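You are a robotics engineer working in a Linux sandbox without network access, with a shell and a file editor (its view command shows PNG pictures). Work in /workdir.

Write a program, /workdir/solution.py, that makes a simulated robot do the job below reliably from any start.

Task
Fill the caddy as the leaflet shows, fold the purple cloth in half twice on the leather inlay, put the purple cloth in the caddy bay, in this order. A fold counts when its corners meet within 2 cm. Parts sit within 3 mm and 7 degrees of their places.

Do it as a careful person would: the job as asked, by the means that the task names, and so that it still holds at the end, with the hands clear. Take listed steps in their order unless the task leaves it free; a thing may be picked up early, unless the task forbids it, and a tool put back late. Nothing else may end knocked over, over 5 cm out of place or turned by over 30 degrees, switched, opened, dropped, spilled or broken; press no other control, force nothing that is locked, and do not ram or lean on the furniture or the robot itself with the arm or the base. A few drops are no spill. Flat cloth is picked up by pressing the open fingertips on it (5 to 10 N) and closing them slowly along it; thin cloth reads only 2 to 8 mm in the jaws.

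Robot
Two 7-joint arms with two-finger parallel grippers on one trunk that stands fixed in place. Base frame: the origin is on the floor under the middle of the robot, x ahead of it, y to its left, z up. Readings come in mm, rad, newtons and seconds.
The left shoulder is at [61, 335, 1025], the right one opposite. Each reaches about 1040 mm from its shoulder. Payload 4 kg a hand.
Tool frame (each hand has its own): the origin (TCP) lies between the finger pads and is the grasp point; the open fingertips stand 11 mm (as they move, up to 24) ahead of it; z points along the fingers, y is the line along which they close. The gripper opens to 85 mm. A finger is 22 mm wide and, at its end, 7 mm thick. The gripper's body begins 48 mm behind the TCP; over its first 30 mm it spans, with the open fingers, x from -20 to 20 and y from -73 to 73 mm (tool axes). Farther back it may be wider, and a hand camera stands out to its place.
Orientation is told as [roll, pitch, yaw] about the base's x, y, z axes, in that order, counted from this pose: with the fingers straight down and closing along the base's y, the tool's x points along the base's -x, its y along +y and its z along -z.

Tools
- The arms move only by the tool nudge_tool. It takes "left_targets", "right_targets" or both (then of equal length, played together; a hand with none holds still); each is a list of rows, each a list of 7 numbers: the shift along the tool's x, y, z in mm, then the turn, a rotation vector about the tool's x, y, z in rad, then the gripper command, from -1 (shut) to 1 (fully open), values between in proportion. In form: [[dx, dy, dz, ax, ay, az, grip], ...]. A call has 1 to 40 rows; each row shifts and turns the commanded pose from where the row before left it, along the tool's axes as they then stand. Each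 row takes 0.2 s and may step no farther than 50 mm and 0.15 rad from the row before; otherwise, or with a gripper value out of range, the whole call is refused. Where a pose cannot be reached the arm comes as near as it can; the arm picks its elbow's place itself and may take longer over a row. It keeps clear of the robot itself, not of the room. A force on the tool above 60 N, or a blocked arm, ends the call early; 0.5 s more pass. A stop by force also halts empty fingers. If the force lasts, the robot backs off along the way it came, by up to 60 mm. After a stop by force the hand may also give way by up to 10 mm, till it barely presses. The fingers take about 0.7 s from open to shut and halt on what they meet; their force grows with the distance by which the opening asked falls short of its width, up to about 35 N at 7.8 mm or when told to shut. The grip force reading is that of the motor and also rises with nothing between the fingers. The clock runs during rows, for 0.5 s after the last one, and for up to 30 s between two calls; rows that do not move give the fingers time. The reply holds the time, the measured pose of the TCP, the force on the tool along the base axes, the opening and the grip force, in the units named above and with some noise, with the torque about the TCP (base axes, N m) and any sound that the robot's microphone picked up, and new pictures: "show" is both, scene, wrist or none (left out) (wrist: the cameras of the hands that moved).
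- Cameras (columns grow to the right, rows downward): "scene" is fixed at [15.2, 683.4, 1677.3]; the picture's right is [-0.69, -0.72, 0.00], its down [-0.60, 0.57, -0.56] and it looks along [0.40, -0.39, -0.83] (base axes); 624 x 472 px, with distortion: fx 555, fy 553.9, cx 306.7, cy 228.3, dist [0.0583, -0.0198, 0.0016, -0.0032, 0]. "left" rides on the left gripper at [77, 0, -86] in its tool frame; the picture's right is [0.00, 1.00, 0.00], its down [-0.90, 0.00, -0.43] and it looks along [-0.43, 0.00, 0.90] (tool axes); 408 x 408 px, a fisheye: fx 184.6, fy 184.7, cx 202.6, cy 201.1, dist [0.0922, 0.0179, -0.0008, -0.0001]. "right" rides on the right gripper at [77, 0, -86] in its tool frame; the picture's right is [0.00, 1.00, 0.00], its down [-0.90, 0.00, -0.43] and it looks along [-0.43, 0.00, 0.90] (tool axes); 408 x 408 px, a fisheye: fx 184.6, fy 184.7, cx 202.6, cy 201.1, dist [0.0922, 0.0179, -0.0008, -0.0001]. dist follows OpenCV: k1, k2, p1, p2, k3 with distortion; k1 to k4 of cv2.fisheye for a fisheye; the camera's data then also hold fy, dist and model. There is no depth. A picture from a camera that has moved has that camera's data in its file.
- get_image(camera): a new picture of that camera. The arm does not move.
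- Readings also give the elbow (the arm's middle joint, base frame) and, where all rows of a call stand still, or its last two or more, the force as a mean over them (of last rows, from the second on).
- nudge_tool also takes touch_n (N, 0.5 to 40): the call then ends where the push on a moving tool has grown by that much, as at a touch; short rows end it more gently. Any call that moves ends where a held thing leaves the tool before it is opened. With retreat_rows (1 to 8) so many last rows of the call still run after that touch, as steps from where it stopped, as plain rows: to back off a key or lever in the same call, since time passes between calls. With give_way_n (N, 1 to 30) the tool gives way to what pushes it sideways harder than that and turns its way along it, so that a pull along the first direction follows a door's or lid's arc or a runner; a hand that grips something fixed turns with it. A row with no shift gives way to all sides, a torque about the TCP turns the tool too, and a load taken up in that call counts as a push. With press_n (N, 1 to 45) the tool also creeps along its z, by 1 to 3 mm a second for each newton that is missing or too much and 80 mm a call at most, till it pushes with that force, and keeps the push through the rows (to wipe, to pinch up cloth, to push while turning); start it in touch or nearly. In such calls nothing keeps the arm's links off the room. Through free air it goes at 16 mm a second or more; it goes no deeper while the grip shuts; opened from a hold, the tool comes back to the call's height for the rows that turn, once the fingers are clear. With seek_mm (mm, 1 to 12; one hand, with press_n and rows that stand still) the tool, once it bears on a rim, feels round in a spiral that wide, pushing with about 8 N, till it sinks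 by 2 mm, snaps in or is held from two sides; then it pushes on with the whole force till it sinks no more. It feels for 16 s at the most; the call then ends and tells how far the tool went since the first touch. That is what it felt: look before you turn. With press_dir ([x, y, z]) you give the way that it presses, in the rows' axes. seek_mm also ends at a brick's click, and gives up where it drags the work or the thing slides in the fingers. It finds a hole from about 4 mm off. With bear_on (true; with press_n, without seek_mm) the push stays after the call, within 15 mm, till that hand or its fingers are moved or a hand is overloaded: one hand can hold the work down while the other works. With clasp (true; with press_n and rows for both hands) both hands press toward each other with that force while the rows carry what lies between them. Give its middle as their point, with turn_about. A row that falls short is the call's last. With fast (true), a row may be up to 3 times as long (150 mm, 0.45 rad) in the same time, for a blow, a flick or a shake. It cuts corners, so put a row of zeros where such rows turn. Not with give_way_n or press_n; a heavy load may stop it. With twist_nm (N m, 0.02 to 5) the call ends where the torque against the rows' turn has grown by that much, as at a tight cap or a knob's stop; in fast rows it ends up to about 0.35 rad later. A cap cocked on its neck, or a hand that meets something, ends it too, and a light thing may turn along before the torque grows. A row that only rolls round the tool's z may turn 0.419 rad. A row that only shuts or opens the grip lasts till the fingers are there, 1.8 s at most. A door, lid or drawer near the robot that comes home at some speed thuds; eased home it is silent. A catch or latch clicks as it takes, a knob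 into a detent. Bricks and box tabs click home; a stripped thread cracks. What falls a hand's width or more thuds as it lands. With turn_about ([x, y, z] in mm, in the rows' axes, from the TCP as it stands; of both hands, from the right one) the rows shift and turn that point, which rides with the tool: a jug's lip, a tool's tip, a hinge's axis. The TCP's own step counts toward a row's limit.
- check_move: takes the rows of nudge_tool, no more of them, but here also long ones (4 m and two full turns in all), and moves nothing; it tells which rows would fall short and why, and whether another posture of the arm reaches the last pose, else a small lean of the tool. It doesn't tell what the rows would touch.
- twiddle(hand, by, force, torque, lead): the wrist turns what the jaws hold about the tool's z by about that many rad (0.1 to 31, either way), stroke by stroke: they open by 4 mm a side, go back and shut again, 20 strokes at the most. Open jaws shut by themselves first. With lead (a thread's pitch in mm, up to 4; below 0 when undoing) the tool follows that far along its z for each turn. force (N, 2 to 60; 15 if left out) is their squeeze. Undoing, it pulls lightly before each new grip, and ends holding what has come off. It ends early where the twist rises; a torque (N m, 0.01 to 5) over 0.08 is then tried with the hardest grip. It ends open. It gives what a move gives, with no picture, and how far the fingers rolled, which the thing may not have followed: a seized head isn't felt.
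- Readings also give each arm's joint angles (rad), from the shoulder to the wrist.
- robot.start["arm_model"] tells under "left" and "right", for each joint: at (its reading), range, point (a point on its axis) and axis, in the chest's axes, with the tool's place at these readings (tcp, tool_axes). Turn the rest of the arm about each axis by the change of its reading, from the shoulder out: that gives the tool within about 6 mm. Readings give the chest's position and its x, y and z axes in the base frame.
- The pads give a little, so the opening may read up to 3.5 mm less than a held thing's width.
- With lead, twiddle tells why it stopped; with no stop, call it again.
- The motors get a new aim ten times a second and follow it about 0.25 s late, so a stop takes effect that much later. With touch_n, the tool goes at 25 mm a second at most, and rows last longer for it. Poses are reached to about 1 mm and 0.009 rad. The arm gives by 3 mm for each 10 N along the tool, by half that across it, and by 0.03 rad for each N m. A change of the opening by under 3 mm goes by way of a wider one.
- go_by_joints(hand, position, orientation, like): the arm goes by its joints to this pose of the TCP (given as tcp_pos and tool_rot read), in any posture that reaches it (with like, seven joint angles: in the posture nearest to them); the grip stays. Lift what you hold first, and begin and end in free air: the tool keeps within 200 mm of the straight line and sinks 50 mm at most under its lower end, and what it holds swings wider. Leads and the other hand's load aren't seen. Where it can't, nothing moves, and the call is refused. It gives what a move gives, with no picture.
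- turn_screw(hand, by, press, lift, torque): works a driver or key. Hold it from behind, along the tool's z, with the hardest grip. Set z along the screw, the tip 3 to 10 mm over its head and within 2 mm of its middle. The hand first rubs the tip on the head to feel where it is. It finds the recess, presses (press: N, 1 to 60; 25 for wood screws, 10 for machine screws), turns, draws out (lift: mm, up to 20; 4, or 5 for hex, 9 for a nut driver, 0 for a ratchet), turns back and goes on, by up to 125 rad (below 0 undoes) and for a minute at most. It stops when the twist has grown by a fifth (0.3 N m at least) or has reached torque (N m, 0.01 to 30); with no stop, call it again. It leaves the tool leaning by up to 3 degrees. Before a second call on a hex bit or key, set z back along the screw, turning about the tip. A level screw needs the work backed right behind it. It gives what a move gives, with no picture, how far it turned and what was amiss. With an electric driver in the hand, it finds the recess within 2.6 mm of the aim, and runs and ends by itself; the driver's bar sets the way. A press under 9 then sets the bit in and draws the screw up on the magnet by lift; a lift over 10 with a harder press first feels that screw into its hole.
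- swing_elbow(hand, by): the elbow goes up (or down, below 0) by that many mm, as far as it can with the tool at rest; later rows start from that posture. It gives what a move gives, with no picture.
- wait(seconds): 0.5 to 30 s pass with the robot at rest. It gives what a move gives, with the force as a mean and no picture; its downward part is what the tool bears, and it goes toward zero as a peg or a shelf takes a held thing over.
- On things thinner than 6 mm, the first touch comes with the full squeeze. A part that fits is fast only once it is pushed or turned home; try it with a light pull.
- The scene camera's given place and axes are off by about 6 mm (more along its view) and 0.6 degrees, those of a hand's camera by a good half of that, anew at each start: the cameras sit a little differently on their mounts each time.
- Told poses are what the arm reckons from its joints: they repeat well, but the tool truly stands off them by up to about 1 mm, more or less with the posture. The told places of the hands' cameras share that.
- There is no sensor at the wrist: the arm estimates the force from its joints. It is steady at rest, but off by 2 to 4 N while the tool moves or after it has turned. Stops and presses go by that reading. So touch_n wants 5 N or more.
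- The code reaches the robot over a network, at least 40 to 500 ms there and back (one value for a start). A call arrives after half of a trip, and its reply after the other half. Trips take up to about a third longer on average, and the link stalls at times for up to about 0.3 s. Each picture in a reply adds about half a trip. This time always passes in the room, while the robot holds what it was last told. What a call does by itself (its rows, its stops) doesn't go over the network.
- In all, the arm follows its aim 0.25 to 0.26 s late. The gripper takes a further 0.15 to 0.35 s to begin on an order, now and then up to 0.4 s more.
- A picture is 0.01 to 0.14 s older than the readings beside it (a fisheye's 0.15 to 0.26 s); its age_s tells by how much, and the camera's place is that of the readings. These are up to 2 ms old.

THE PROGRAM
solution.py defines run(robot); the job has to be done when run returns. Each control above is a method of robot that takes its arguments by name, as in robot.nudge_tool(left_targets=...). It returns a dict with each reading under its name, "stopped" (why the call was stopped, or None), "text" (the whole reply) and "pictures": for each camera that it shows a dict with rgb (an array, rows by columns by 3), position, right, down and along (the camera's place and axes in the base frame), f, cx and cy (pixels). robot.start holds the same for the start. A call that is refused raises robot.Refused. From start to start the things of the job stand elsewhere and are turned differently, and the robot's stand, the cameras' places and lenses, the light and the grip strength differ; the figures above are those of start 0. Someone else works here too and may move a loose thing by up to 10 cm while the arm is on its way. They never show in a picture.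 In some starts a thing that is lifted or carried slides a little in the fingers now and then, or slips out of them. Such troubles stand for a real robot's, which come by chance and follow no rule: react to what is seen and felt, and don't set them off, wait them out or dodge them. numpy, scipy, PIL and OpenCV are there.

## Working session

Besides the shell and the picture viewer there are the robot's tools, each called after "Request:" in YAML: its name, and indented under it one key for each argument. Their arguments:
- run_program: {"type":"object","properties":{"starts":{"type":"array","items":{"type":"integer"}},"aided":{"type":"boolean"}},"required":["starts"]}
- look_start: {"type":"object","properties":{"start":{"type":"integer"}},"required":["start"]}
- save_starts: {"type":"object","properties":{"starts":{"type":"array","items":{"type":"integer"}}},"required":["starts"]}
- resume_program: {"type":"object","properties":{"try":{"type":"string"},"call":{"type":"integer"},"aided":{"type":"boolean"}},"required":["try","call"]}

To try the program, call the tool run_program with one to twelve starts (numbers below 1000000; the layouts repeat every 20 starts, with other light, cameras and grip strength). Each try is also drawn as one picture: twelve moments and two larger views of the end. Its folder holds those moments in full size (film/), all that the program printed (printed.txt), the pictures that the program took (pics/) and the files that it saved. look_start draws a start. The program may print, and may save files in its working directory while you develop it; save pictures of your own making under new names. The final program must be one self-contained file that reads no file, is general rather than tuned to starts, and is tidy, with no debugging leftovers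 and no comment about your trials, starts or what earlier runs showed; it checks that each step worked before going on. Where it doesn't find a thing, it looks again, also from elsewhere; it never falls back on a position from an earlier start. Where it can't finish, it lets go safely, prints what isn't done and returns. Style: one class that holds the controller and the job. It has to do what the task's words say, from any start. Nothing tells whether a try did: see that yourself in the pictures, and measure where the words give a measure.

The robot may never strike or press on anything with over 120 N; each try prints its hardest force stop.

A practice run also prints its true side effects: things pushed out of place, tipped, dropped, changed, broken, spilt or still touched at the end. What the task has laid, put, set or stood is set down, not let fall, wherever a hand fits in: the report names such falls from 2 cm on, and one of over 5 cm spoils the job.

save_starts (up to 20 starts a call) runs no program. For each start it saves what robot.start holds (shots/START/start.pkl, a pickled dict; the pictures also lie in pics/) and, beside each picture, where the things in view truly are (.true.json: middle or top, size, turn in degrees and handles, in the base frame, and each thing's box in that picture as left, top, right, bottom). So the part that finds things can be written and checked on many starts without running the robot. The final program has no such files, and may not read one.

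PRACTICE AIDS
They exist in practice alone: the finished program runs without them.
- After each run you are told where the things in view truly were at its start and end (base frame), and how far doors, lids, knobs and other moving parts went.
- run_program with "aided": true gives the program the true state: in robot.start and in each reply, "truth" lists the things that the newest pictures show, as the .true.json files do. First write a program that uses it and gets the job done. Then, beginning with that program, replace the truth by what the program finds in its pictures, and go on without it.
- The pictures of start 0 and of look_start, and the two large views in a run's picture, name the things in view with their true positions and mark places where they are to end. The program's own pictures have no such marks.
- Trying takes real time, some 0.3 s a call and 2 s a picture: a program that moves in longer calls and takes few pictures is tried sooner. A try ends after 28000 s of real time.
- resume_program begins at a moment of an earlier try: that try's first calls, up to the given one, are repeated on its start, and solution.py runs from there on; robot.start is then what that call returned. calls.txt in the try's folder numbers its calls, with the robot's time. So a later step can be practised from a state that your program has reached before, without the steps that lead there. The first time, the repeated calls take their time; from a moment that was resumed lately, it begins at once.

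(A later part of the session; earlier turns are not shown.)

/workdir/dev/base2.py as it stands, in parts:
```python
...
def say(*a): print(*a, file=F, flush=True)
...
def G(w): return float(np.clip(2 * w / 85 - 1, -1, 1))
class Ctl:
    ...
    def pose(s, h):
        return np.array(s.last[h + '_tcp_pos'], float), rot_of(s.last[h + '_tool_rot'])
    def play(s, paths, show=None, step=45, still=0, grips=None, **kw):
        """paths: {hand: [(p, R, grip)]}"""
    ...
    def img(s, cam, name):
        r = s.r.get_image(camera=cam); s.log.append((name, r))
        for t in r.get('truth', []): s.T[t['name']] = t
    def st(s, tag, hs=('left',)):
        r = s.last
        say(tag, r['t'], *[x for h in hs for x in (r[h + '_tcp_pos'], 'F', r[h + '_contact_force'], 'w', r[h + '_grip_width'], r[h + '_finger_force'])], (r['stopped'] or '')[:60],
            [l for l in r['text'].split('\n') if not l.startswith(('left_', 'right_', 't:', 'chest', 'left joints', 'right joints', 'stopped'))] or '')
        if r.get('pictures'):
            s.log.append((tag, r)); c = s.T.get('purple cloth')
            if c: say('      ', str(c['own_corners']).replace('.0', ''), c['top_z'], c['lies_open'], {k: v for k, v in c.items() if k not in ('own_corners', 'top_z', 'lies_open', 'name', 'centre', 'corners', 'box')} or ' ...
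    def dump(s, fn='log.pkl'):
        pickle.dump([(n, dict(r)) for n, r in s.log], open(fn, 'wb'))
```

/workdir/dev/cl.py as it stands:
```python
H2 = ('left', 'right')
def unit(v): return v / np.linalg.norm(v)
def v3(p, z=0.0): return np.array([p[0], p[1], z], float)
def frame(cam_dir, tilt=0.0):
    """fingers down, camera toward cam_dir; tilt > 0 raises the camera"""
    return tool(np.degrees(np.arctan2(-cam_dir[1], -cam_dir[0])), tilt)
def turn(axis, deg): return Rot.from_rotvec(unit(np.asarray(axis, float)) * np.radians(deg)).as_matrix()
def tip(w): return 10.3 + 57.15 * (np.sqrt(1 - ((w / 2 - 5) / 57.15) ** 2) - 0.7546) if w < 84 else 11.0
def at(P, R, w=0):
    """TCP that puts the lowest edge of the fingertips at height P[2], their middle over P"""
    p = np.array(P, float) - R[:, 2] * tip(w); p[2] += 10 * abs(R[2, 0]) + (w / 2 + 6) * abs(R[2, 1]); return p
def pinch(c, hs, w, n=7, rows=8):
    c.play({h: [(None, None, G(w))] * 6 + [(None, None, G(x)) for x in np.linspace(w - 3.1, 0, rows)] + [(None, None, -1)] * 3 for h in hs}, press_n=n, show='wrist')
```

View /workdir/v/a.png

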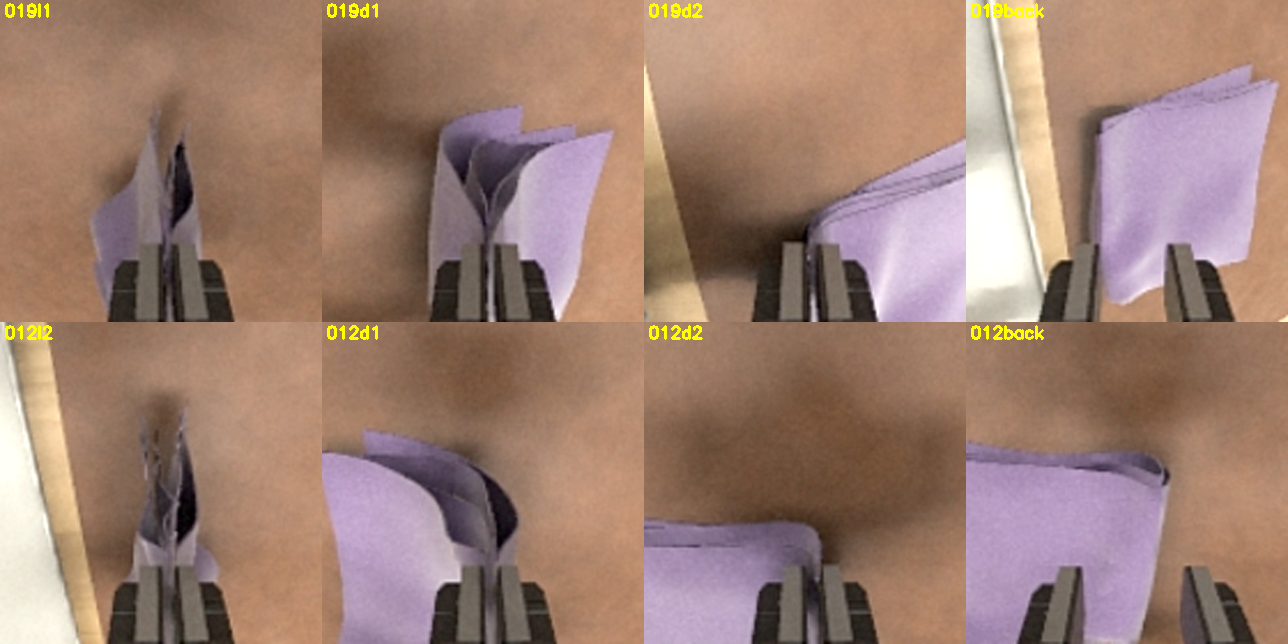

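```bash
cd /workdir; cat >> dev/cl.py <<'EOF'
def corners(c):
    for t in c.last['truth']:
        if t['name'] == 'purple cloth': return np.array(t['own_corners'])
    return np.array(c.T['purple cloth']['own_corners'])
def spread(C): return max(np.linalg.norm(a - b) for a in C for b in C)
def wide_pinch(c, hs, w, n=9, rows=None):
    c.play({h: [(None, None, G(w))] * 6 + [(None, None, G(x)) for x in np.linspace(w - 3.1, 0, rows or int(w / 3.7))] + [(None, None, -1)] * 3 for h in hs}, press_n=n, show='wrist')
EOF
cat > dev/e21.py <<'EOF'
def run(robot):
    c = Ctl(robot); W = 50
    ux = np.array([1., 0]); LEAN = 10
    R = {'left': frame(ux, -LEAN), 'right': frame(-ux, -LEAN)}
    P = {'right': np.array([413., 235]), 'left': np.array([505., 235])}
    c.play({h: [(at(v3(P[h], 820), R[h], W), R[h], G(W)), (at(v3(P[h], 744), R[h], W), R[h])] for h in H2}, still=3)
    wide_pinch(c, H2, W); c.st('pinch', H2)
    P = {h: (c.pose(h)[0] + R[h][:, 2] * tip(0))[:2] + ux * (1.5 if h == 'right' else -1.5) for h in H2}
    def go(tag, pts, step=15, still=0):
        pts = [tuple(p) + (0,) for p in pts]
        c.play({h: [(at(v3([P[h][0], p[0]], 741 + p[1]), turn([1, 0, 0], p[2]) @ R[h]), turn([1, 0, 0], p[2]) @ R[h]) for p in pts] for h in H2}, step=step, show='wrist' if tag else None, still=still)
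        if tag:
            C = corners(c); T = v3([P['right'][0], pts[-1][0]], 741 + pts[-1][1])
            say(tag, (C - T).round().astype(int).tolist(), 'len', np.linalg.norm(C - T, axis=1), 'spread %.0f' % spread(C), c.last['right_grip_width'], c.last['left_grip_width'], 'reach' in c.last['text']); c.log.append((tag, c.last))
    go('hang', [(235, 135)], still=3)
    def lay(tag, y0, d, pts, step=15):
        go('', [(y0, 135)], still=3)
        go(tag, [(y0 + d * p[0], p[1], -d * (p[2] if len(p) > 2 else 0)) for p in pts], step)
        go('', [(y0 + d * (pts[-1][0] - 40), 100)])
    A = [(0, 122), (10, 112), (60, 90), (100, 63), (135, 32), (160, 13), (170, 7)]
    lay('std-', 290, -1, A)
    lay('std+', 120, 1, A)
    lay('fast-', 290, -1, A, 45)
    lay('roll-', 290, -1, [(0, 122), (10, 112), (60, 90, 10), (100, 63, 20), (135, 32, 30), (160, 13, 35), (170, 7, 35)])
    lay('shallow-', 310, -1, [(0, 122), (20, 110), (80, 98), (130, 75), (160, 40), (180, 15), (190, 7)])
    lay('low-', 310, -1, [(0, 122), (10, 112), (40, 90), (80, 50), (110, 15), (120, 7), (190, 7)])
    lay('mid-', 310, -1, [(0, 122), (10, 112), (40, 90), (80, 50), (100, 30), (170, 30), (190, 7)])
    go('hang', [(235, 135)], still=3)
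    c.dump()
EOF
cat dev/base2.py dev/cl.py dev/e21.py > solution.py
```

```text
(no output)
```

Request:
resume_program:
  try: "020_start0"
  call: 96
  aided: true

```text
start 0: the program ran to its end; ended at 299 s after 25 calls; force stops 0; side effects: care cloth is still touched; picture: runs/023_start0/film.png
truly, at the start (base frame, mm): silver dip jar middle [590.0, 197.0, 766.0], turned -43.0 degrees; polish bottle middle [341.0, 130.0, 780.0], turned 1.0 degrees; rinse bottle middle [510.0, 53.0, 781.0], turned 138.0 degrees; rouge stick middle [397.0, 204.0, 770.0], turned 56.0 degrees; swab tube middle [470.0, -26.0, 776.0], turned 62.0 degrees; wax stick middle [513.0, 116.0, 771.0], turned 102.0 degrees; dusting brush middle [567.0, 41.0, 780.0], turned 160.0 degrees; purple cloth middle [504.0, 230.0, 740.0], its own corners [[379.0, 363.0, 741.0], [370.0, 113.0, 741.0], [622.0, 102.0, 741.0], [630.0, 351.0, 742.0]], 100% lying open; leather inlay top [520.0, 280.0, 740.0], turned -90.0 degrees; caddy bay top [458.0, 570.0, 745.0], turned -90.0 degrees; caddy middle [515.0, 570.0, 754.0], turned -90.0 degrees; silver care set leaflet middle [830.0, 221.0, 873.0], turned -91.0 degrees
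truly, at the end (base frame, mm): silver dip jar middle [640.0, 630.0, 770.0], turned -28.0 degrees; polish bottle middle [641.0, 567.0, 785.0], turned 20.0 degrees; rinse bottle middle [641.0, 509.0, 782.0], turned 158.0 degrees; rouge stick middle [581.0, 635.0, 774.0], turned 79.0 degrees; swab tube middle [581.0, 588.0, 777.0], turned 82.0 degrees; wax stick middle [582.0, 543.0, 775.0], turned 124.0 degrees; dusting brush middle [580.0, 501.0, 781.0], turned 179.0 degrees; purple cloth middle [463.0, 235.0, 831.0], its own corners [[425.0, 252.0, 767.0], [422.0, 236.0, 773.0], [414.0, 241.0, 765.0], [410.0, 246.0, 765.0]], 11% lying open; leather inlay top [520.0, 280.0, 740.0], turned -90.0 degrees; caddy bay top [458.0, 570.0, 745.0], turned -90.0 degrees; grey goods tray middle [515.0, 6.0, 745.0], turned -90.0 degrees; silver care set leaflet middle [830.0, 221.0, 873.0], turned -91.0 degrees; caddy middle [515.0, 570.0, 754.0], turned -90.0 degrees
```

```bash
cd /workdir; cat $(ls -d runs/*|tail -1)/notes.txt
```

```text
pinch 223.4 [509.0, 234.4, 766.4] F [-2.3, 1.2, 9.1] w 2.4 4.9 [412.0, 237.3, 767.0] F [2.0, -1.5, 10.0] w 3.1 34.6  
       [[407, 348, 742], [408, 131, 742], [412, 133, 741], [414, 345, 741]] 765.0 0.45 
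hang [[0, 13, -117], [11, -20, -113], [8, -10, -118], [-10, 10, -118]] len [117.7 115.3 118.7 118.8] spread 37 3.1 1.9 False
std- [[-9, 110, -7], [9, 82, -7], [18, 98, -7], [-15, 107, -7]] len [110.6  82.8  99.9 108.2] spread 35 3.1 1.9 False
std+ [[-13, -85, -7], [-10, -109, -7], [-7, -107, -7], [-3, -105, -7]] len [ 86.2 109.7 107.4 105.3] spread 24 3.1 2.4 False
fast- [[-5, 110, -6], [13, 84, -8], [15, 101, -7], [-14, 107, -7]] len [110.3  85.4 102.4 108.1] spread 35 3.1 1.9 False
roll- [[-2, 110, -4], [6, 96, -7], [6, 107, -6], [-13, 108, -7]] len [110.1  96.5 107.4 109. ] spread 22 3.1 1.9 False
shallow- [[-5, 110, -5], [8, 91, -8], [9, 104, -7], [-15, 107, -7]] len [110.2  91.7 104.7 108.2] spread 28 3.6 1.9 False
low- [[-6, 109, -5], [-3, 84, -7], [6, 103, -7], [-13, 106, -7]] len [109.3  84.3 103.4 107. ] spread 25 3.1 1.9 False
mid- [[-2, 108, -5], [4, 84, -8], [-1, 100, -7], [-13, 105, -7]] len [108.1  84.5 100.2 106. ] spread 27 3.1 1.9 False
hang [[7, 13, -110], [4, -1, -104], [-4, 4, -111], [-8, 7, -111]] len [111.  104.1 111.1 111.5] spread 16 3.1 1.9 False
```

```bash
cd /workdir; cat > dev/e22.py <<'EOF'
def run(robot):
    c = Ctl(robot); W = 64
    ux = np.array([1., 0]); LEAN = 10
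    R = {'left': frame(ux, -LEAN), 'right': frame(-ux, -LEAN)}
    P = {'right': np.array([413., 235]), 'left': np.array([500., 235])}
    c.play({h: [(at(v3(P[h], 820), R[h], W), R[h], G(W)), (at(v3(P[h], 744), R[h], W), R[h])] for h in H2}, still=3)
    wide_pinch(c, H2, W, n=12); c.st('pinch', H2)
    P = {h: (c.pose(h)[0] + R[h][:, 2] * tip(0))[:2] + ux * (1.5 if h == 'right' else -1.5) for h in H2}
    def go(tag, pts, step=15, still=0):
        pts = [tuple(p) + (0,) for p in pts]
        c.play({h: [(at(v3([P[h][0], p[0]], 741 + p[1]), turn([1, 0, 0], p[2]) @ R[h]), turn([1, 0, 0], p[2]) @ R[h]) for p in pts] for h in H2}, step=step, show='wrist' if tag else None, still=still)
        if tag:
            C = corners(c); p, Q = c.pose('right'); T = p + Q[:, 2] * tip(0)
            say(tag, (C - T).round().astype(int).tolist(), 'len', np.linalg.norm(C - T, axis=1), 'spread %.0f' % spread(C), c.last['right_grip_width'], c.last['left_grip_width'], 'reach' in c.last['text'], c.last['left_contact_force'][2], c.last['right_contact_force'][2]); c.log.append((tag, c.last))
    go('hang', [(235, 135)], still=3)
    def lay(tag, y0, d, pts, step=15):
        go('', [(y0, 135, pts[0][2])], still=3)
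        go(tag, [(y0 + d * p[0], p[1], -d * p[2]) for p in pts], step)
        go('', [(y0 + d * (pts[-1][0] - 40), 100, 20)])
    base = [(0, 122), (20, 108), (70, 90), (115, 63), (145, 32), (170, 13), (185, 5)]
    mk = lambda rolls, end=5: [(s, max(z, end), a) for (s, z), a in zip(base, rolls)]
    lay('r0', 300, -1, mk([0] * 7))
    lay('r35', 300, -1, mk([10, 15, 25, 35, 35, 35, 35]))
    lay('r50', 300, -1, mk([10, 20, 35, 50, 50, 50, 50]))
    lay('r50early', 300, -1, mk([50] * 7))
    lay('r60', 300, -1, mk([20, 30, 45, 60, 60, 60, 60], 12))
    lay('r35h', 300, -1, mk([10, 15, 25, 35, 35, 35, 35], 14))
    lay('r50b', 300, -1, mk([10, 20, 35, 50, 50, 50, 50]))
    go('hang', [(235, 135)], still=3)
    c.dump()
EOF
cat dev/base2.py dev/cl.py dev/e22.py > solution.py
```

```text
(no output)
```

Request:
resume_program:
  try: "020_start0"
  call: 96
  aided: true

```text
start 0: the program ran to its end; ended at 308 s after 25 calls; force stops 0; side effects: care cloth is still touched; picture: runs/024_start0/film.png
truly, at the start (base frame, mm): silver dip jar middle [590.0, 197.0, 766.0], turned -43.0 degrees; polish bottle middle [341.0, 130.0, 780.0], turned 1.0 degrees; rinse bottle middle [510.0, 53.0, 781.0], turned 138.0 degrees; rouge stick middle [397.0, 204.0, 770.0], turned 56.0 degrees; swab tube middle [470.0, -26.0, 776.0], turned 62.0 degrees; wax stick middle [513.0, 116.0, 771.0], turned 102.0 degrees; dusting brush middle [567.0, 41.0, 780.0], turned 160.0 degrees; purple cloth middle [504.0, 230.0, 740.0], its own corners [[379.0, 363.0, 741.0], [370.0, 113.0, 741.0], [622.0, 102.0, 741.0], [630.0, 351.0, 742.0]], 100% lying open; leather inlay top [520.0, 280.0, 740.0], turned -90.0 degrees; caddy bay top [458.0, 570.0, 745.0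], turned -90.0 degrees; caddy middle [515.0, 570.0, 754.0], turned -90.0 degrees; silver care set leaflet middle [830.0, 221.0, 873.0], turned -91.0 degrees
truly, at the end (base frame, mm): silver dip jar middle [640.0, 630.0, 770.0], turned -28.0 degrees; polish bottle middle [641.0, 567.0, 785.0], turned 20.0 degrees; rinse bottle middle [641.0, 509.0, 782.0], turned 158.0 degrees; rouge stick middle [581.0, 635.0, 774.0], turned 79.0 degrees; swab tube middle [581.0, 588.0, 777.0], turned 82.0 degrees; wax stick middle [582.0, 543.0, 775.0], turned 124.0 degrees; dusting brush middle [580.0, 501.0, 781.0], turned 179.0 degrees; purple cloth middle [479.0, 232.0, 830.0], its own corners [[408.0, 247.0, 779.0], [419.0, 218.0, 778.0], [479.0, 232.0, 741.0], [463.0, 240.0, 751.0]], 11% lying open; leather inlay top [520.0, 280.0, 740.0], turned -90.0 degrees; caddy bay top [458.0, 570.0, 745.0], turned -90.0 degrees; grey goods tray middle [515.0, 6.0, 745.0], turned -90.0 degrees; silver care set leaflet middle [830.0, 221.0, 873.0], turned -91.0 degrees; caddy middle [515.0, 570.0, 754.0], turned -90.0 degrees
```

```bash
cd /workdir; cat $(ls -d runs/*|tail -1)/notes.txt
```

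```text
pinch 224.2 [504.2, 234.3, 766.5] F [-1.3, 0.9, 11.0] w 3.1 6.5 [413.4, 237.7, 767.3] F [2.1, -1.5, 12.6] w 10.3 32.7  
       [[407, 337, 742], [398, 143, 742], [401, 142, 741], [413, 334, 741]] 769.0 0.4 
hang [[-11, 18, -96], [17, -19, -102], [11, -17, -112], [-4, 12, -95]] len [ 98.  104.8 113.4  95.5] spread 47 10.3 3.1 False 0.3 -1.8
r0 [[-17, 97, -8], [-2, 81, -8], [8, 110, -7], [-9, 94, -8]] len [ 99.2  81.8 110.9  95.2] spread 31 10.3 4.0 False 5.6 -0.8
r35 [[-18, 97, -9], [1, 98, -11], [2, 113, -9], [-9, 95, -11]] len [ 99.1  98.7 113.4  96.1] spread 26 10.3 3.1 False 1.6 -2.1
r50 [[-20, 95, -11], [3, 101, -12], [12, 121, -12], [3, 108, -11]] len [ 97.8 102.  122.4 108.8] spread 41 10.3 3.1 False 1.2 -2.3
r50early [[-18, 96, -12], [-3, 95, -12], [36, 130, -11], [17, 115, -12]] len [ 98.1  95.5 134.9 116.5] spread 64 10.3 3.1 False 0.6 -2.2
r60 [[-17, 92, -20], [-5, 91, -20], [40, 129, -12], [25, 117, -18]] len [ 95.7  93.4 135.8 121.2] spread 68 10.0 2.9 False 1.8 -3.8
r35h [[-19, 92, -21], [-5, 84, -21], [51, 128, -13], [30, 118, -20]] len [ 96.7  87.1 138.8 123.7] spread 79 10.3 2.9 False 0.1 -1.9
r50b [[-17, 97, -13], [-9, 92, -13], [59, 138, -7], [38, 125, -13]] len [ 99.1  93.1 150.1 131.2] spread 87 10.3 2.9 False 0.4 -2.2
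hang [[-12, 12, -99], [-1, -20, -100], [59, -2, -137], [44, 3, -128]] len [100.5 102.2 149.4 135.6] spread 82 10.3 2.9 False 0.2 -0.4
```

```bash
cd /workdir; cat > dev/e23.py <<'EOF'
def run(robot):
    c = Ctl(robot); LEAN = 10
    c.img('left', 'a'); C = np.array(c.T['purple cloth']['own_corners'])[:, :2]
    for k, (W, n, ir, il, off) in enumerate(TRIALS):
        e = unit(C[0] + C[3] - C[1] - C[2]); u = np.array([e[1], -e[0]]); m = C.mean(0)
        m = m + u * (((C[2] + C[3]) / 2 - m) @ u) + e * off
        R = {'left': frame(u, -LEAN), 'right': frame(-u, -LEAN)}
        P = {'right': m + u * ir, 'left': m + u * il}
        c.play({h: [(at(v3(P[h], 790), R[h], W), R[h], G(W)), (at(v3(P[h], 746), R[h], W), R[h])] for h in H2}, still=2)
        c.play({h: [(c.cmd[h][0] + at(v3(P[h], 744), R[h], W) - c.pose(h)[0], None)] for h in H2}, still=1)
        wide_pinch(c, H2, W, n=n)
        def rep(tag):
            T = {h: (c.pose(h)[0] + c.pose(h)[1][:, 2] * tip(0))[:2] for h in H2}; D = corners(c)[:, :2] - T['right']
            say(tag, 'w', c.last['right_grip_width'], c.last['left_grip_width'], 'off %.1f %.1f' % tuple((T[h] - m) @ e for h in H2[::-1]), 'along', (D @ e).round().astype(int), 'across', (D @ u).round().astype(int)); return T
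        T = rep('%d W%d n%d %d/%d %+d pinch' % (k, W, n, ir, il, off))
        T = {h: T[h] + u * (1 if h == 'right' else -1) for h in H2}
        c.play({h: [(at(v3(T[h], 781), R[h]), R[h])] for h in H2}, step=12, still=1, show='wrist'); rep('                       lift')
        c.play({h: [(at(v3(T[h], 747), R[h]), R[h])] for h in H2}, step=8)
        c.play({h: [(None, None, -1)] * 3 + [(None, None, G(x)) for x in np.linspace(8, 84, 18)] + [(None, None, 1)] * 2 for h in H2}, press_n=4)
        c.play({h: [(c.cmd[h][0] + [0, 0, 50], None)] for h in H2}, step=20, show='wrist'); C = corners(c)[:, :2]
        say('                       flat', C.astype(int).tolist())
EOF
(cat dev/base2.py dev/cl.py dev/e23.py; echo "TRIALS=[(52,9,10,95,0),(52,9,10,95,0),(44,9,10,95,0),(58,9,10,95,0),(52,6,10,95,0),(52,9,10,85,0),(52,9,18,95,0),(52,13,10,95,0)]") > solution.py
```

```text
(no output)
```

Request:
resume_program:
  try: "020_start0"
  call: 96
  aided: true

```text
start 0: the program ran to its end; ended at 444 s after 57 calls; force stops 0; side effects: none; picture: runs/025_start0/film.png
truly, at the start (base frame, mm): silver dip jar middle [590.0, 197.0, 766.0], turned -43.0 degrees; polish bottle middle [341.0, 130.0, 780.0], turned 1.0 degrees; rinse bottle middle [510.0, 53.0, 781.0], turned 138.0 degrees; rouge stick middle [397.0, 204.0, 770.0], turned 56.0 degrees; swab tube middle [470.0, -26.0, 776.0], turned 62.0 degrees; wax stick middle [513.0, 116.0, 771.0], turned 102.0 degrees; dusting brush middle [567.0, 41.0, 780.0], turned 160.0 degrees; purple cloth middle [504.0, 230.0, 740.0], its own corners [[379.0, 363.0, 741.0], [370.0, 113.0, 741.0], [622.0, 102.0, 741.0], [630.0, 351.0, 742.0]], 100% lying open; leather inlay top [520.0, 280.0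, 740.0], turned -90.0 degrees; caddy bay top [458.0, 570.0, 745.0], turned -90.0 degrees; caddy middle [515.0, 570.0, 754.0], turned -90.0 degrees; silver care set leaflet middle [830.0, 221.0, 873.0], turned -91.0 degrees
truly, at the end (base frame, mm): silver dip jar middle [640.0, 630.0, 770.0], turned -28.0 degrees; polish bottle middle [641.0, 567.0, 785.0], turned 20.0 degrees; rinse bottle middle [641.0, 509.0, 782.0], turned 158.0 degrees; rouge stick middle [581.0, 635.0, 774.0], turned 79.0 degrees; swab tube middle [581.0, 588.0, 777.0], turned 82.0 degrees; wax stick middle [582.0, 543.0, 775.0], turned 124.0 degrees; dusting brush middle [580.0, 501.0, 781.0], turned 179.0 degrees; purple cloth middle [483.0, 252.0, 743.0], its own corners [[449.0, 381.0, 741.0], [383.0, 180.0, 741.0], [400.0, 146.0, 741.0], [448.0, 361.0, 741.0]], 51% lying open; leather inlay top [520.0, 280.0, 740.0], turned -90.0 degrees; caddy bay top [458.0, 570.0, 745.0], turned -90.0 degrees; grey goods tray middle [515.0, 6.0, 745.0], turned -90.0 degrees; silver care set leaflet middle [830.0, 221.0, 873.0], turned -91.0 degrees; caddy middle [515.0, 570.0, 754.0], turned -90.0 degrees
```

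```bash
cd /workdir; cat $(ls -d runs/*|tail -1)/notes.txt
```

```text
0 W52 n9 10/95 +0 pinch w 3.1 2.4 off 1.2 -0.2 along [ 100  -99 -100   98] across [-19 -22 -22 -14]
                       lift w 2.9 1.9 off 0.0 0.1 along [ 93 -92 -94  94] across [-20 -15 -14 -16]
                       flat [[399, 367], [418, 122], [421, 121], [404, 362]]
1 W52 n9 10/95 +0 pinch w 2.4 2.4 off 3.0 0.7 along [100 -96 -98  94] across [-13 -15 -18 -11]
                       lift w 2.4 2.4 off 1.1 0.3 along [ 99 -96 -99  93] across [ 0 -3 -3  1]
                       flat [[433, 389], [402, 148], [403, 132], [430, 374]]
2 W44 n9 10/95 +0 pinch w 3.1 3.6 off 4.2 0.4 along [ 102  -95 -111   85] across [-12 -24 -19 -11]
                       lift w 3.1 3.6 off 1.2 0.9 along [  95  -86 -101   79] across [-11 -20 -20  -9]
                       flat [[433, 385], [384, 168], [388, 147], [430, 363]]
3 W58 n9 10/95 +0 pinch w 2.9 2.9 off 1.8 0.8 along [102 -72 -91  77] across [ -8 -25 -18  -9]
                       lift w 2.9 2.9 off 0.8 0.2 along [ 92 -59 -84  66] across [ -9 -25 -15 -10]
                       flat [[434, 385], [383, 174], [393, 142], [430, 357]]
4 W52 n6 10/95 +0 pinch w 9.6 2.4 off 1.0 -0.2 along [ 107  -65 -106   87] across [  5 -31 -14  -2]
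                       lift w 9.6 2.4 off 0.4 -0.6 along [102 -55 -94  85] across [ 11 -32 -16   5]
                       flat [[445, 373], [373, 172], [386, 143], [438, 354]]
5 W52 n9 10/85 +0 pinch w 4.0 3.1 off 1.7 -0.7 along [ 106  -68 -105   84] across [-15 -31  -6 -17]
                       lift w 3.1 2.9 off 0.9 -0.3 along [ 98 -52 -89  79] across [-15 -31  -8 -14]
                       flat [[438, 373], [375, 172], [394, 137], [436, 352]]
6 W52 n9 18/95 +0 pinch w 2.9 10.8 off 1.1 -1.5 along [ 108  -63 -100   84] across [-23 -43 -16 -22]
                       lift w 2.9 10.3 off 0.1 -0.2 along [104 -52 -90  82] across [-22 -40 -14 -21]
                       flat [[450, 380], [378, 177], [395, 142], [445, 354]]
7 W52 n13 10/95 +0 pinch w 9.2 2.4 off 1.4 -0.3 along [ 114  -72 -105   89] across [-12 -31  -6 -13]
                       lift w 9.2 2.4 off 0.6 -0.7 along [104 -61 -93  88] across [-14 -32  -5 -12]
                       flat [[449, 381], [383, 180], [400, 146], [448, 361]]
```

```bash
cd /workdir; python3 - <<'EOF'
import json,pickle,glob,numpy as np
np.set_printoptions(suppress=True,precision=2,linewidth=200)
names=['silver dip jar','polish bottle','rinse bottle','rouge stick','swab tube','wax stick','dusting brush']
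for s in range(20):
    T={}
    for f in glob.glob(f'shots/{s}/pics/*.true.json'):
        for t in json.load(open(f))['things']: T[t['name']]=t
    st=pickle.load(open(f'shots/{s}/start.pkl','rb'))
    I=np.array(T['leather inlay']['top'][:2]) if 'leather inlay' in T else None
    P=np.array([T[n]['centre'][:2] for n in names if n in T]); L=T.get('silver care set leaflet')
    d='-'
    if L:
        a=np.radians(L['yaw']+90); Rm=np.array([[np.cos(a),np.sin(a)],[-np.sin(a),np.cos(a)]]); q=np.abs((P-L['centre'][:2])@Rm.T)-[96,210]
        d=int(np.linalg.norm(np.maximum(q,0),axis=1).min())
    print(s,I,len(P),'rel',(P-I).min(0),(P-I).max(0),'leaf',L and (np.array(L['centre'][:2])-I,L['yaw']),d,np.round(st['left_tcp_pos']),np.round(st['right_tcp_pos']))
m=st['arm_model']['left']; print(m); print(st['chest position'],st['chest axes'])
EOF
```

```text
0 [520. 280.] 7 rel [-179. -306.] [ 70. -76.] leaf (array([310., -59.]), -91.0) 143 [ 487.  430. 1032.] [ 509. -485. 1000.]
1 [420. 230.] 7 rel [-139. -467.] [ 137. -104.] leaf (array([344.,  75.]), -85.0) 169 [503. 525. 995.] [ 374.  -40. 1070.]
2 [520. 130.] 7 rel [-158. -423.] [ 147. -126.] leaf (array([311.,  82.]), -83.0) 92 [ 476.  365. 1003.] [ 514. -176.  994.]
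3 [520. 230.] 7 rel [-187. -460.] [ 239. -130.] leaf (array([349.,  60.]), -103.0) 82 [ 482.  402. 1015.] [ 487. -538. 1008.]
4 [520. 230.] 7 rel [-128. -408.] [119. -66.] leaf None - [486. 574. 994.] [ 374.   39. 1027.]
5 [570. 180.] 7 rel [-200. -378.] [206. -59.] leaf None - [ 468.  334. 1033.] [ 456.  -65. 1014.]
6 [470. 280.] 7 rel [-108. -424.] [ 138. -164.] leaf (array([333., -30.]), -89.0) 109 [ 520.  463. 1054.] [ 510. -484. 1048.]
7 [520. 230.] 7 rel [-200. -393.] [ 197. -100.] leaf (array([342.,  23.]), -91.0) 51 [548. 516. 985.] [ 375.   22. 1080.]
8 [420. 230.] 7 rel [-153. -419.] [ 84. -42.] leaf (array([339., -11.]), -102.0) 137 [529. 550. 998.] [ 373.   48. 1063.]
9 [420. 180.] 7 rel [-178. -457.] [ 165. -125.] leaf (array([318., -17.]), -87.0) 63 [573. 402. 983.] [ 452.  -85. 1090.]
10 [520. 130.] 7 rel [-199. -326.] [ 158. -102.] leaf None - [ 475.  347. 1017.] [ 527. -133. 1000.]
11 [520. 130.] 7 rel [-202. -374.] [ 238. -103.] leaf None - [ 422.  184. 1085.] [ 449. -102. 1033.]
12 [420. 130.] 7 rel [ -85. -405.] [172. -78.] leaf (array([318.,  37.]), -96.0) 52 [ 479.  256. 1016.] [ 512. -181. 1004.]
13 [570. 130.] 7 rel [ -92. -399.] [110. -75.] leaf None - [ 491.  233. 1037.] [ 520. -158.  987.]
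14 [520. 230.] 7 rel [-135. -429.] [158. -78.] leaf None - [ 450.  394. 1034.] [ 376.  -21. 1079.]
15 [570. 280.] 7 rel [-187. -397.] [ 256. -121.] leaf None - [ 496.  566. 1039.] [ 503. -501. 1036.]
16 [420. 180.] 7 rel [-203. -397.] [171. -57.] leaf (array([339.,  70.]), -87.0) 156 [539. 514. 989.] [ 373.  -49. 1054.]
17 [570. 130.] 7 rel [-200. -441.] [ 32. -79.] leaf None - [ 480.  255. 1061.] [ 506. -197. 1014.]
18 [520. 180.] 7 rel [-203. -428.] [137. -87.] leaf (array([340.,   3.]), -82.0) 142 [ 524.  303. 1040.] [ 529. -127.  984.]
19 [420. 180.] 7 rel [ -60. -423.] [ 154. -122.] leaf (array([312.,   0.]), -85.0) 77 [ 539.  525. 1005.] [ 454.  -73. 1051.]
{'at': [0.02461, 0.5894, 0.74037, 1.30306, -0.39218, 1.3926, -2.44329], 'range': [[-3.05433, 3.05433], [-2.19911, 2.19911], [-3.05433, 3.05433], [0.03491, 2.53073], [-3.05433, 3.05433], [-2.04204, 2.04204], [-3.05433, 3.05433]], 'point': [[60.0, 330.0, -128.4], [60.1, 335.4, 0.0], [177.2, 338.9, 174.9], [297.6, 331.2, 347.4], [458.3, 458.2, 308.3], [538.4, 525.0, 289.7], [538.8, 524.8, 122.2]], 'axis': [[0.0, 0.0, -1.0], [0.0246, 0.9997, 0.0], [0.5557, -0.0137, 0.8313], [-0.5424, 0.7518, 0.375], [0.7546, 0.6322, -0.1759], [-0.6424, 0.7664, -0.0013], [0.0019, -0.0001, -1.0]], 'slides': [False, False, False, False, False, False, False], 'tcp': [539.1, 524.8, -19.8], 'tool_axes': [[-1.0, 0.0007, -0.0019], [0.0007, 1.0, -0.0001], [0.0019, -0.0001, -1.0]]}
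[0.1, 0.0, 1024.7] [[1.0, 0.0, 0.0], [0.0, 1.0, 0.0], [0.0, 0.0, 1.0]]
```

```bash
cd /workdir; cat dev/t2.py | head -90; cat dev/t3.py | head -70
```

```text
import sys; sys.path.insert(0,'/workdir/dev')
from cam import *; from sheet import sheet; from base import *
from scipy.optimize import least_squares
from scipy.ndimage import map_coordinates
np.set_printoptions(suppress=True,linewidth=170,precision=2)
HO=np.array([[123.7,58.9,24.8],[125.9,-4.6,19.7],[126,-65,16.5],[66.3,65,14.4],[66.3,16.5,12],[66.3,-29,9.8],[66.3,-70.7,7.5]])
def edges(v,cen,z):
    g=v.rgb[...,0].astype(np.float32)*0.6+v.rgb[...,1]*0.4
    # coarse shift
    a=np.linspace(0,2*np.pi,36,endpoint=False); u=np.stack([np.cos(a),np.sin(a)],1)
    def samp(P): 
        uv=v.project(np.concatenate([P,np.full(P.shape[:-1]+(1,),z)],-1)); return map_coordinates(g,[uv[...,1],uv[...,0]],order=1),uv
    best=None
    for dx in np.arange(-8,8.1,1):
        for dy in np.arange(-8,8.1,1):
            C=(HO[:,:2]+cen+[dx,dy])[:,None]
            s=np.mean(samp(C+u*(HO[:,2,None,None]+1.5))[0]-samp(C+u*(HO[:,2,None,None]-1.5))[0])
            if best is None or s>best[0]: best=(s,dx,dy)
    out=[]
    t=np.arange(-4,4.01,0.2)
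    for k,h in enumerate(HO):
        P=h[:2]+cen+best[1:]+u[:,None]*(h[2]+t)[None,:,None]
        pr,uv=samp(P)
        d=np.gradient(cv2.GaussianBlur(pr,(0,0),2.0,sigmaY=0.01),axis=1)
        for i in range(len(u)):
            j=np.argmax(d[i])
            if j<6 or j>len(t)-7: continue
            lo,hi=pr[i,max(0,j-10)],pr[i,min(len(t)-1,j+10)]
            if hi<1.35*lo or hi-lo<20: continue
            w=np.clip(d[i]-0.4*d[i,j],0,None)*(abs(np.arange(len(t))-j)<10)
            out.append([k,*(w@uv[i]/w.sum())])
    return np.array(out)
for st in (0,7,12):
    L=dict(pickle.load(open(f'runs/003_start{st}/log.pkl','rb')))
    cen=np.array(L['truth']['T']['caddy']['centre'][:2])
    D=[]
    for n,r in L.items():
        if not n.startswith('cad'): continue
        v=View(r['pictures']['left']); p=np.array(r['left_tcp_pos']); R=rot_of(r['left_tool_rot'])
        e=edges(v,cen,766.)
        D.append((n,v,p,R,e,v.rays(e[:,1:])@v.R,r))
    print('start',st,[len(d[4]) for d in D])
    M=Rot.from_euler('xyz',[-25.47,0,90],degrees=True).as_matrix()
    for d in D: print(d[0],(d[1].pos-d[2]-d[1].R@M.T@np.array([77,0,-87.])).round(1),end=' ')
    print()
    for mode in ('tcp','cam','camf'):
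        def pts(x,d):
            n,v,p,R,e,q,r=d
            Rt=v.R@M.T
            pos=(p+Rt@np.array([77,0,-87.]) if mode=='tcp' else v.pos)+Rt@x[:3]
            Rc=v.R@Rot.from_rotvec(x[3:6]/100).as_matrix()
            if mode=='camf':
                v2=View(r['pictures']['left']); v2.f=v.f*(1+x[28]/100); v2.c=v.c+x[29:31]; q=v2.rays(e[:,1:])@v.R
            w=q@Rc.T; return pos+w*((x[6]-pos[2])/w[:,2])[:,None]
        def res(x):
            H=x[7:28].reshape(7,3); o=[]
            for d in D:
                k=d[4][:,0].astype(int); P=pts(x,d)
                o.append(np.hypot(*(P[:,:2]-cen-H[k,:2]).T)-H[k,2])
            return np.concatenate(o+[x[28:]*0.01])
        x0=np.concatenate([np.zeros(6),[766],HO.ravel(),[0,0,0]])
        s=least_squares(res,x0,loss='cauchy',f_scale=0.4); x=s.x
        print(mode,'t',x[:3],'r deg',np.degrees(x[3:6]/100),'z',x[6].round(2),'mad',np.median(abs(s.fun)).round(3),x[28:])
        if mode!='camf':
            H=x[7:28].reshape(7,3); sh=[]
            for d in D:
                k=d[4][:,0].astype(int); P=pts(x,d)
                sh.append(least_squares(lambda y:np.hypot(*(P[:,:2]+y-cen-H[k,:2]).T)-H[k,2],[0,0],loss='cauchy',f_scale=0.4).x)
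            print(np.array(sh).T)
        if mode=='cam': print(H.T)
import sys; sys.path.insert(0,'/workdir/dev')
from cam import *; from sheet import sheet; from base import *; from shape import *
from scipy.optimize import minimize
np.set_printoptions(suppress=True,linewidth=170,precision=1)
CAL={0:([3.05,-1.48,.99],[-.48,.06,.33]),7:([3.75,2.46,-2.97],[-.07,-.11,.14]),12:([-3.1,1.54,7.21],[-.25,.14,-.12])}
M=Rot.from_euler('xyz',[-25.47,0,90],degrees=True).as_matrix()
def views(st):
    L=dict(pickle.load(open(f'runs/003_start{st}/log.pkl','rb'))); out={}
    for n,r in L.items():
        if n=='truth': continue
        v=View(r['pictures']['left']); Rt=v.R@M.T
        v.pos=np.array(r['left_tcp_pos'])+Rt@(np.array([77,0,-87.])+CAL[st][0]); v.R=v.R@Rot.from_rotvec(np.radians(CAL[st][1])).as_matrix()
        v.img=cv2.GaussianBlur(v.rgb.astype(np.float32),(0,0),0.6)
        out[n]=v
    return out,L['truth']['T']
PR={'silver dip jar':[(0,36,23),(36,50,24)],'polish bottle':[(0,63,18.5),(63,66,15),(66,80,12)],'rinse bottle':[(0,58,15.5),(58,61,12),(61,74,9)],
'rouge stick':[(0,44,13),(44,58,13.5)],'swab tube':[(0,52,11),(52,64,11.5)],'wax stick':[(0,48,9),(48,60,9.5)],'dusting brush':[(0,36,7),(36,48,7.3),(48,58,8),(58,71,9.3)]}
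CO={'silver dip jar':[0,1],'polish bottle':[0,0,1],'rinse bottle':[0,0,1],'rouge stick':[0,1],'swab tube':[0,1],'wax stick':[0,1],'dusting brush':[0,1,2,2]}
def samp(img,uv): return cv2.remap(img,uv[None,:,0].astype(np.float32),uv[None,:,1].astype(np.float32),cv2.INTER_LINEAR)[0]
def esc(v,P,N):
    uv=v.project(P); n=unit(v.project(P+.1*N)-uv)
    return np.sqrt(np.linalg.norm(samp(v.img,uv+n)-samp(v.img,uv-n),axis=1)+4).mean()
if __name__=='__main__':
  V={st:views(st) for st in (0,7,12)}
  Z=np.array([0,0,1.]); ims=[]
  for n in PR:
    B=np.array(PR[n],float); cols=np.array(CO[n]); obs=[]
    for st,(vs,T) in V.items():
        b=np.array(T[n]['centre'][:2]+[T[n]['foot_top_z'][0]],float)
        use=[v for k,v in vs.items() if np.linalg.norm(v.pos-b)<300 and all(20<u[0]<388 and 20<u[1]<(225 if abs(u[0]-203)>40 else 280) and np.hypot(*(u-203))<190 for u in v.project(b+np.array([[0,0,0],[0,0,B[-1,1]]])))]
        obs.append([b,use,b.copy()])
    def tot(B,o,b=None):
        b=o[0] if b is None else b
        return sum(esc(v,*outline(B,cols,b,Z,v.pos)[:2]) for v in o[1])
    for it in range(2):
        for o in obs:
            ol=[outline(B,cols,o[0],Z,v.pos)[:2] for v in o[1]]
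            f=lambda d:-sum(esc(v,P+[d[0],d[1],0],N) for v,(P,N) in zip(o[1],ol))
            r=minimize(f,[0,0],method='Nelder-Mead',options=dict(initial_simplex=[[0,0],[1.5,0],[0,1.5]],xatol=.03)); o[0]=o[0]+[*r.x,0]
        for i in range(len(B)):
            for j in (2,1):
                best=[]
                for d in (np.arange(-1,1.1,.25) if j==2 else np.arange(-2.5,2.6,.5)):
                    C=B.copy(); C[i,j]+=d
                    if j==1 and i+1<len(B): C[i+1,0]=C[i,1]
                    if (C[:,1]<=C[:,0]).any(): continue
                    best.append((sum(tot(C,o) for o in obs),C))
                B=max(best,key=lambda x:x[0])[1]
    print(n,B.tolist(),[(len(o[1]),(o[0]-o[2])[:2].round(1).tolist()) for o in obs])
    c=[(v,o[0]) for o in obs for v in o[1]]
    c.sort(key=lambda x:-np.hypot(*(x[0].pos-x[1])[:2])/np.linalg.norm(x[0].pos-x[1])**2)
    for v,b in (c[0],c[3]):
        u=v.project(b+[0,0,35]); x0,y0=(u-35).astype(int); im=cv2.resize(np.pad(v.rgb,((40,40),(40,40),(0,0)))[y0+40:y0+110,x0+40:x0+110],None,fx=4,fy=4,interpolation=cv2.INTER_CUBIC)
        for p in v.project(outline(B,cols,b,Z,v.pos,3)[0]): cv2.circle(im,tuple(((p-[x0,y0]+.5)*4-.5).round().astype(int).tolist()),1,(0,255,255),-1)
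        ims.append(im)
  sheet(ims,'v/a.png',5)
```

```bash
cd /workdir; python3 - <<'EOF'
import json,pickle,glob,numpy as np
np.set_printoptions(suppress=True,precision=2,linewidth=200)
o=[]
for s in range(20):
    T={}
    for f in glob.glob(f'shots/{s}/pics/*.true.json'):
        for t in json.load(open(f))['things']: T[t['name']]=t
    st=pickle.load(open(f'shots/{s}/start.pkl','rb'))
    I=np.array(T['leather inlay']['top'][:2]); C=np.array(T['purple cloth']['own_corners'])[:,:2]; d=C[1]-C[0]
    az=lambda h,y:np.degrees(np.arctan2(st[h+'_tcp_pos'][1]-y,st[h+'_tcp_pos'][0]-61))
    print(s,(C.mean(0)-I).round(),round((np.degrees(np.arctan2(d[1],d[0]))+45)%90-45),'|',round(az('left',335)),round(np.degrees(st['left_joint angles'][6])),round(az('right',-335)),round(np.degrees(st['right_joint angles'][6])),st['left_tool_rot'],st['right_tool_rot'],st['arm_model']['right']['axis'][6][2])
EOF
grep -h -m1 -A3 check_move runs/*/calls.txt | head -3; grep -n "check_move" dev/*.py | head
```

```text
0 [-20. -48.] -2 | 13 -155 -19 -139 [0.0, 0.0, 0.0] [0.0, -0.002, 0.0] 1.0
1 [-2.  1.] -1 | 23 -140 43 135 [0.0, 0.0, 0.0] [0.0, 0.0, 0.004] 1.0
2 [-21. -52.] -2 | 4 -148 19 140 [0.002, 0.0, 0.0] [0.0, 0.0, 0.0] 1.0
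3 [-2.  1.] -1 | 9 -150 -26 -138 [0.0, -0.004, 0.0] [0.0, 0.002, 0.0] 1.0
4 [ 22. -23.] 17 | 29 -138 50 131 [0.0, 0.0, 0.0] [-0.002, 0.0, 0.0] 1.0
5 [  6. -51.] 2 | 0 158 34 138 [0.002, 0.002, 0.0] [0.0, -0.002, 0.0] 1.0
6 [ -2. -26.] -5 | 16 -149 -18 -138 [0.0, 0.0, 0.0] [0.0, 0.0, 0.002] 1.0
7 [58.  6.] 10 | 20 -140 49 132 [0.0, 0.0, 0.0] [0.002, 0.0, -0.002] 1.0
8 [-2.  1.] -1 | 25 -136 51 130 [0.0, 0.0, 0.0] [0.002, 0.002, 0.0] 1.0
9 [-30. -35.] -5 | 7 -153 33 142 [0.002, -0.002, -0.002] [0.002, 0.0, 0.0] 1.0
10 [ 56. -10.] 12 | 2 -151 23 142 [0.0, -0.001, 0.0] [-0.002, -0.002, 0.0] 1.0
11 [-29. -36.] -4 | -23 153 31 139 [0.0, 0.0, 0.0] [0.002, -0.002, 0.002] 1.0
12 [ 10. -30.] -5 | -11 156 19 142 [0.0, 0.0, 0.0] [0.0, 0.0, 0.0] 1.0
13 [-2.  1.] -1 | -13 137 21 140 [0.0, -0.002, 0.002] [0.0, 0.0, 0.0] 1.0
14 [58.  8.] 10 | 9 -155 45 136 [-0.002, -0.002, 0.0] [0.0, 0.0, 0.0] 1.0
15 [-2.  1.] -1 | 28 -137 -21 -138 [0.0, -0.002, 0.002] [0.0, 0.0, 0.0] 1.0
16 [ 42. -28.] -6 | 21 -139 43 135 [0.0, 0.0, 0.0] [0.0, -0.002, 0.0] 1.0
17 [48. -0.] 9 | -11 149 17 143 [0.0, 0.0, 0.0] [0.0, 0.0, 0.0] 1.0
18 [ 42. -48.] 18 | -4 154 24 141 [0.0, 0.0, 0.002] [0.0, 0.0, 0.0] 1.0
19 [  2. -38.] 18 | 22 -140 34 141 [0.0, -0.002, 0.0] [0.0, 0.0, 0.0] 1.0
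```

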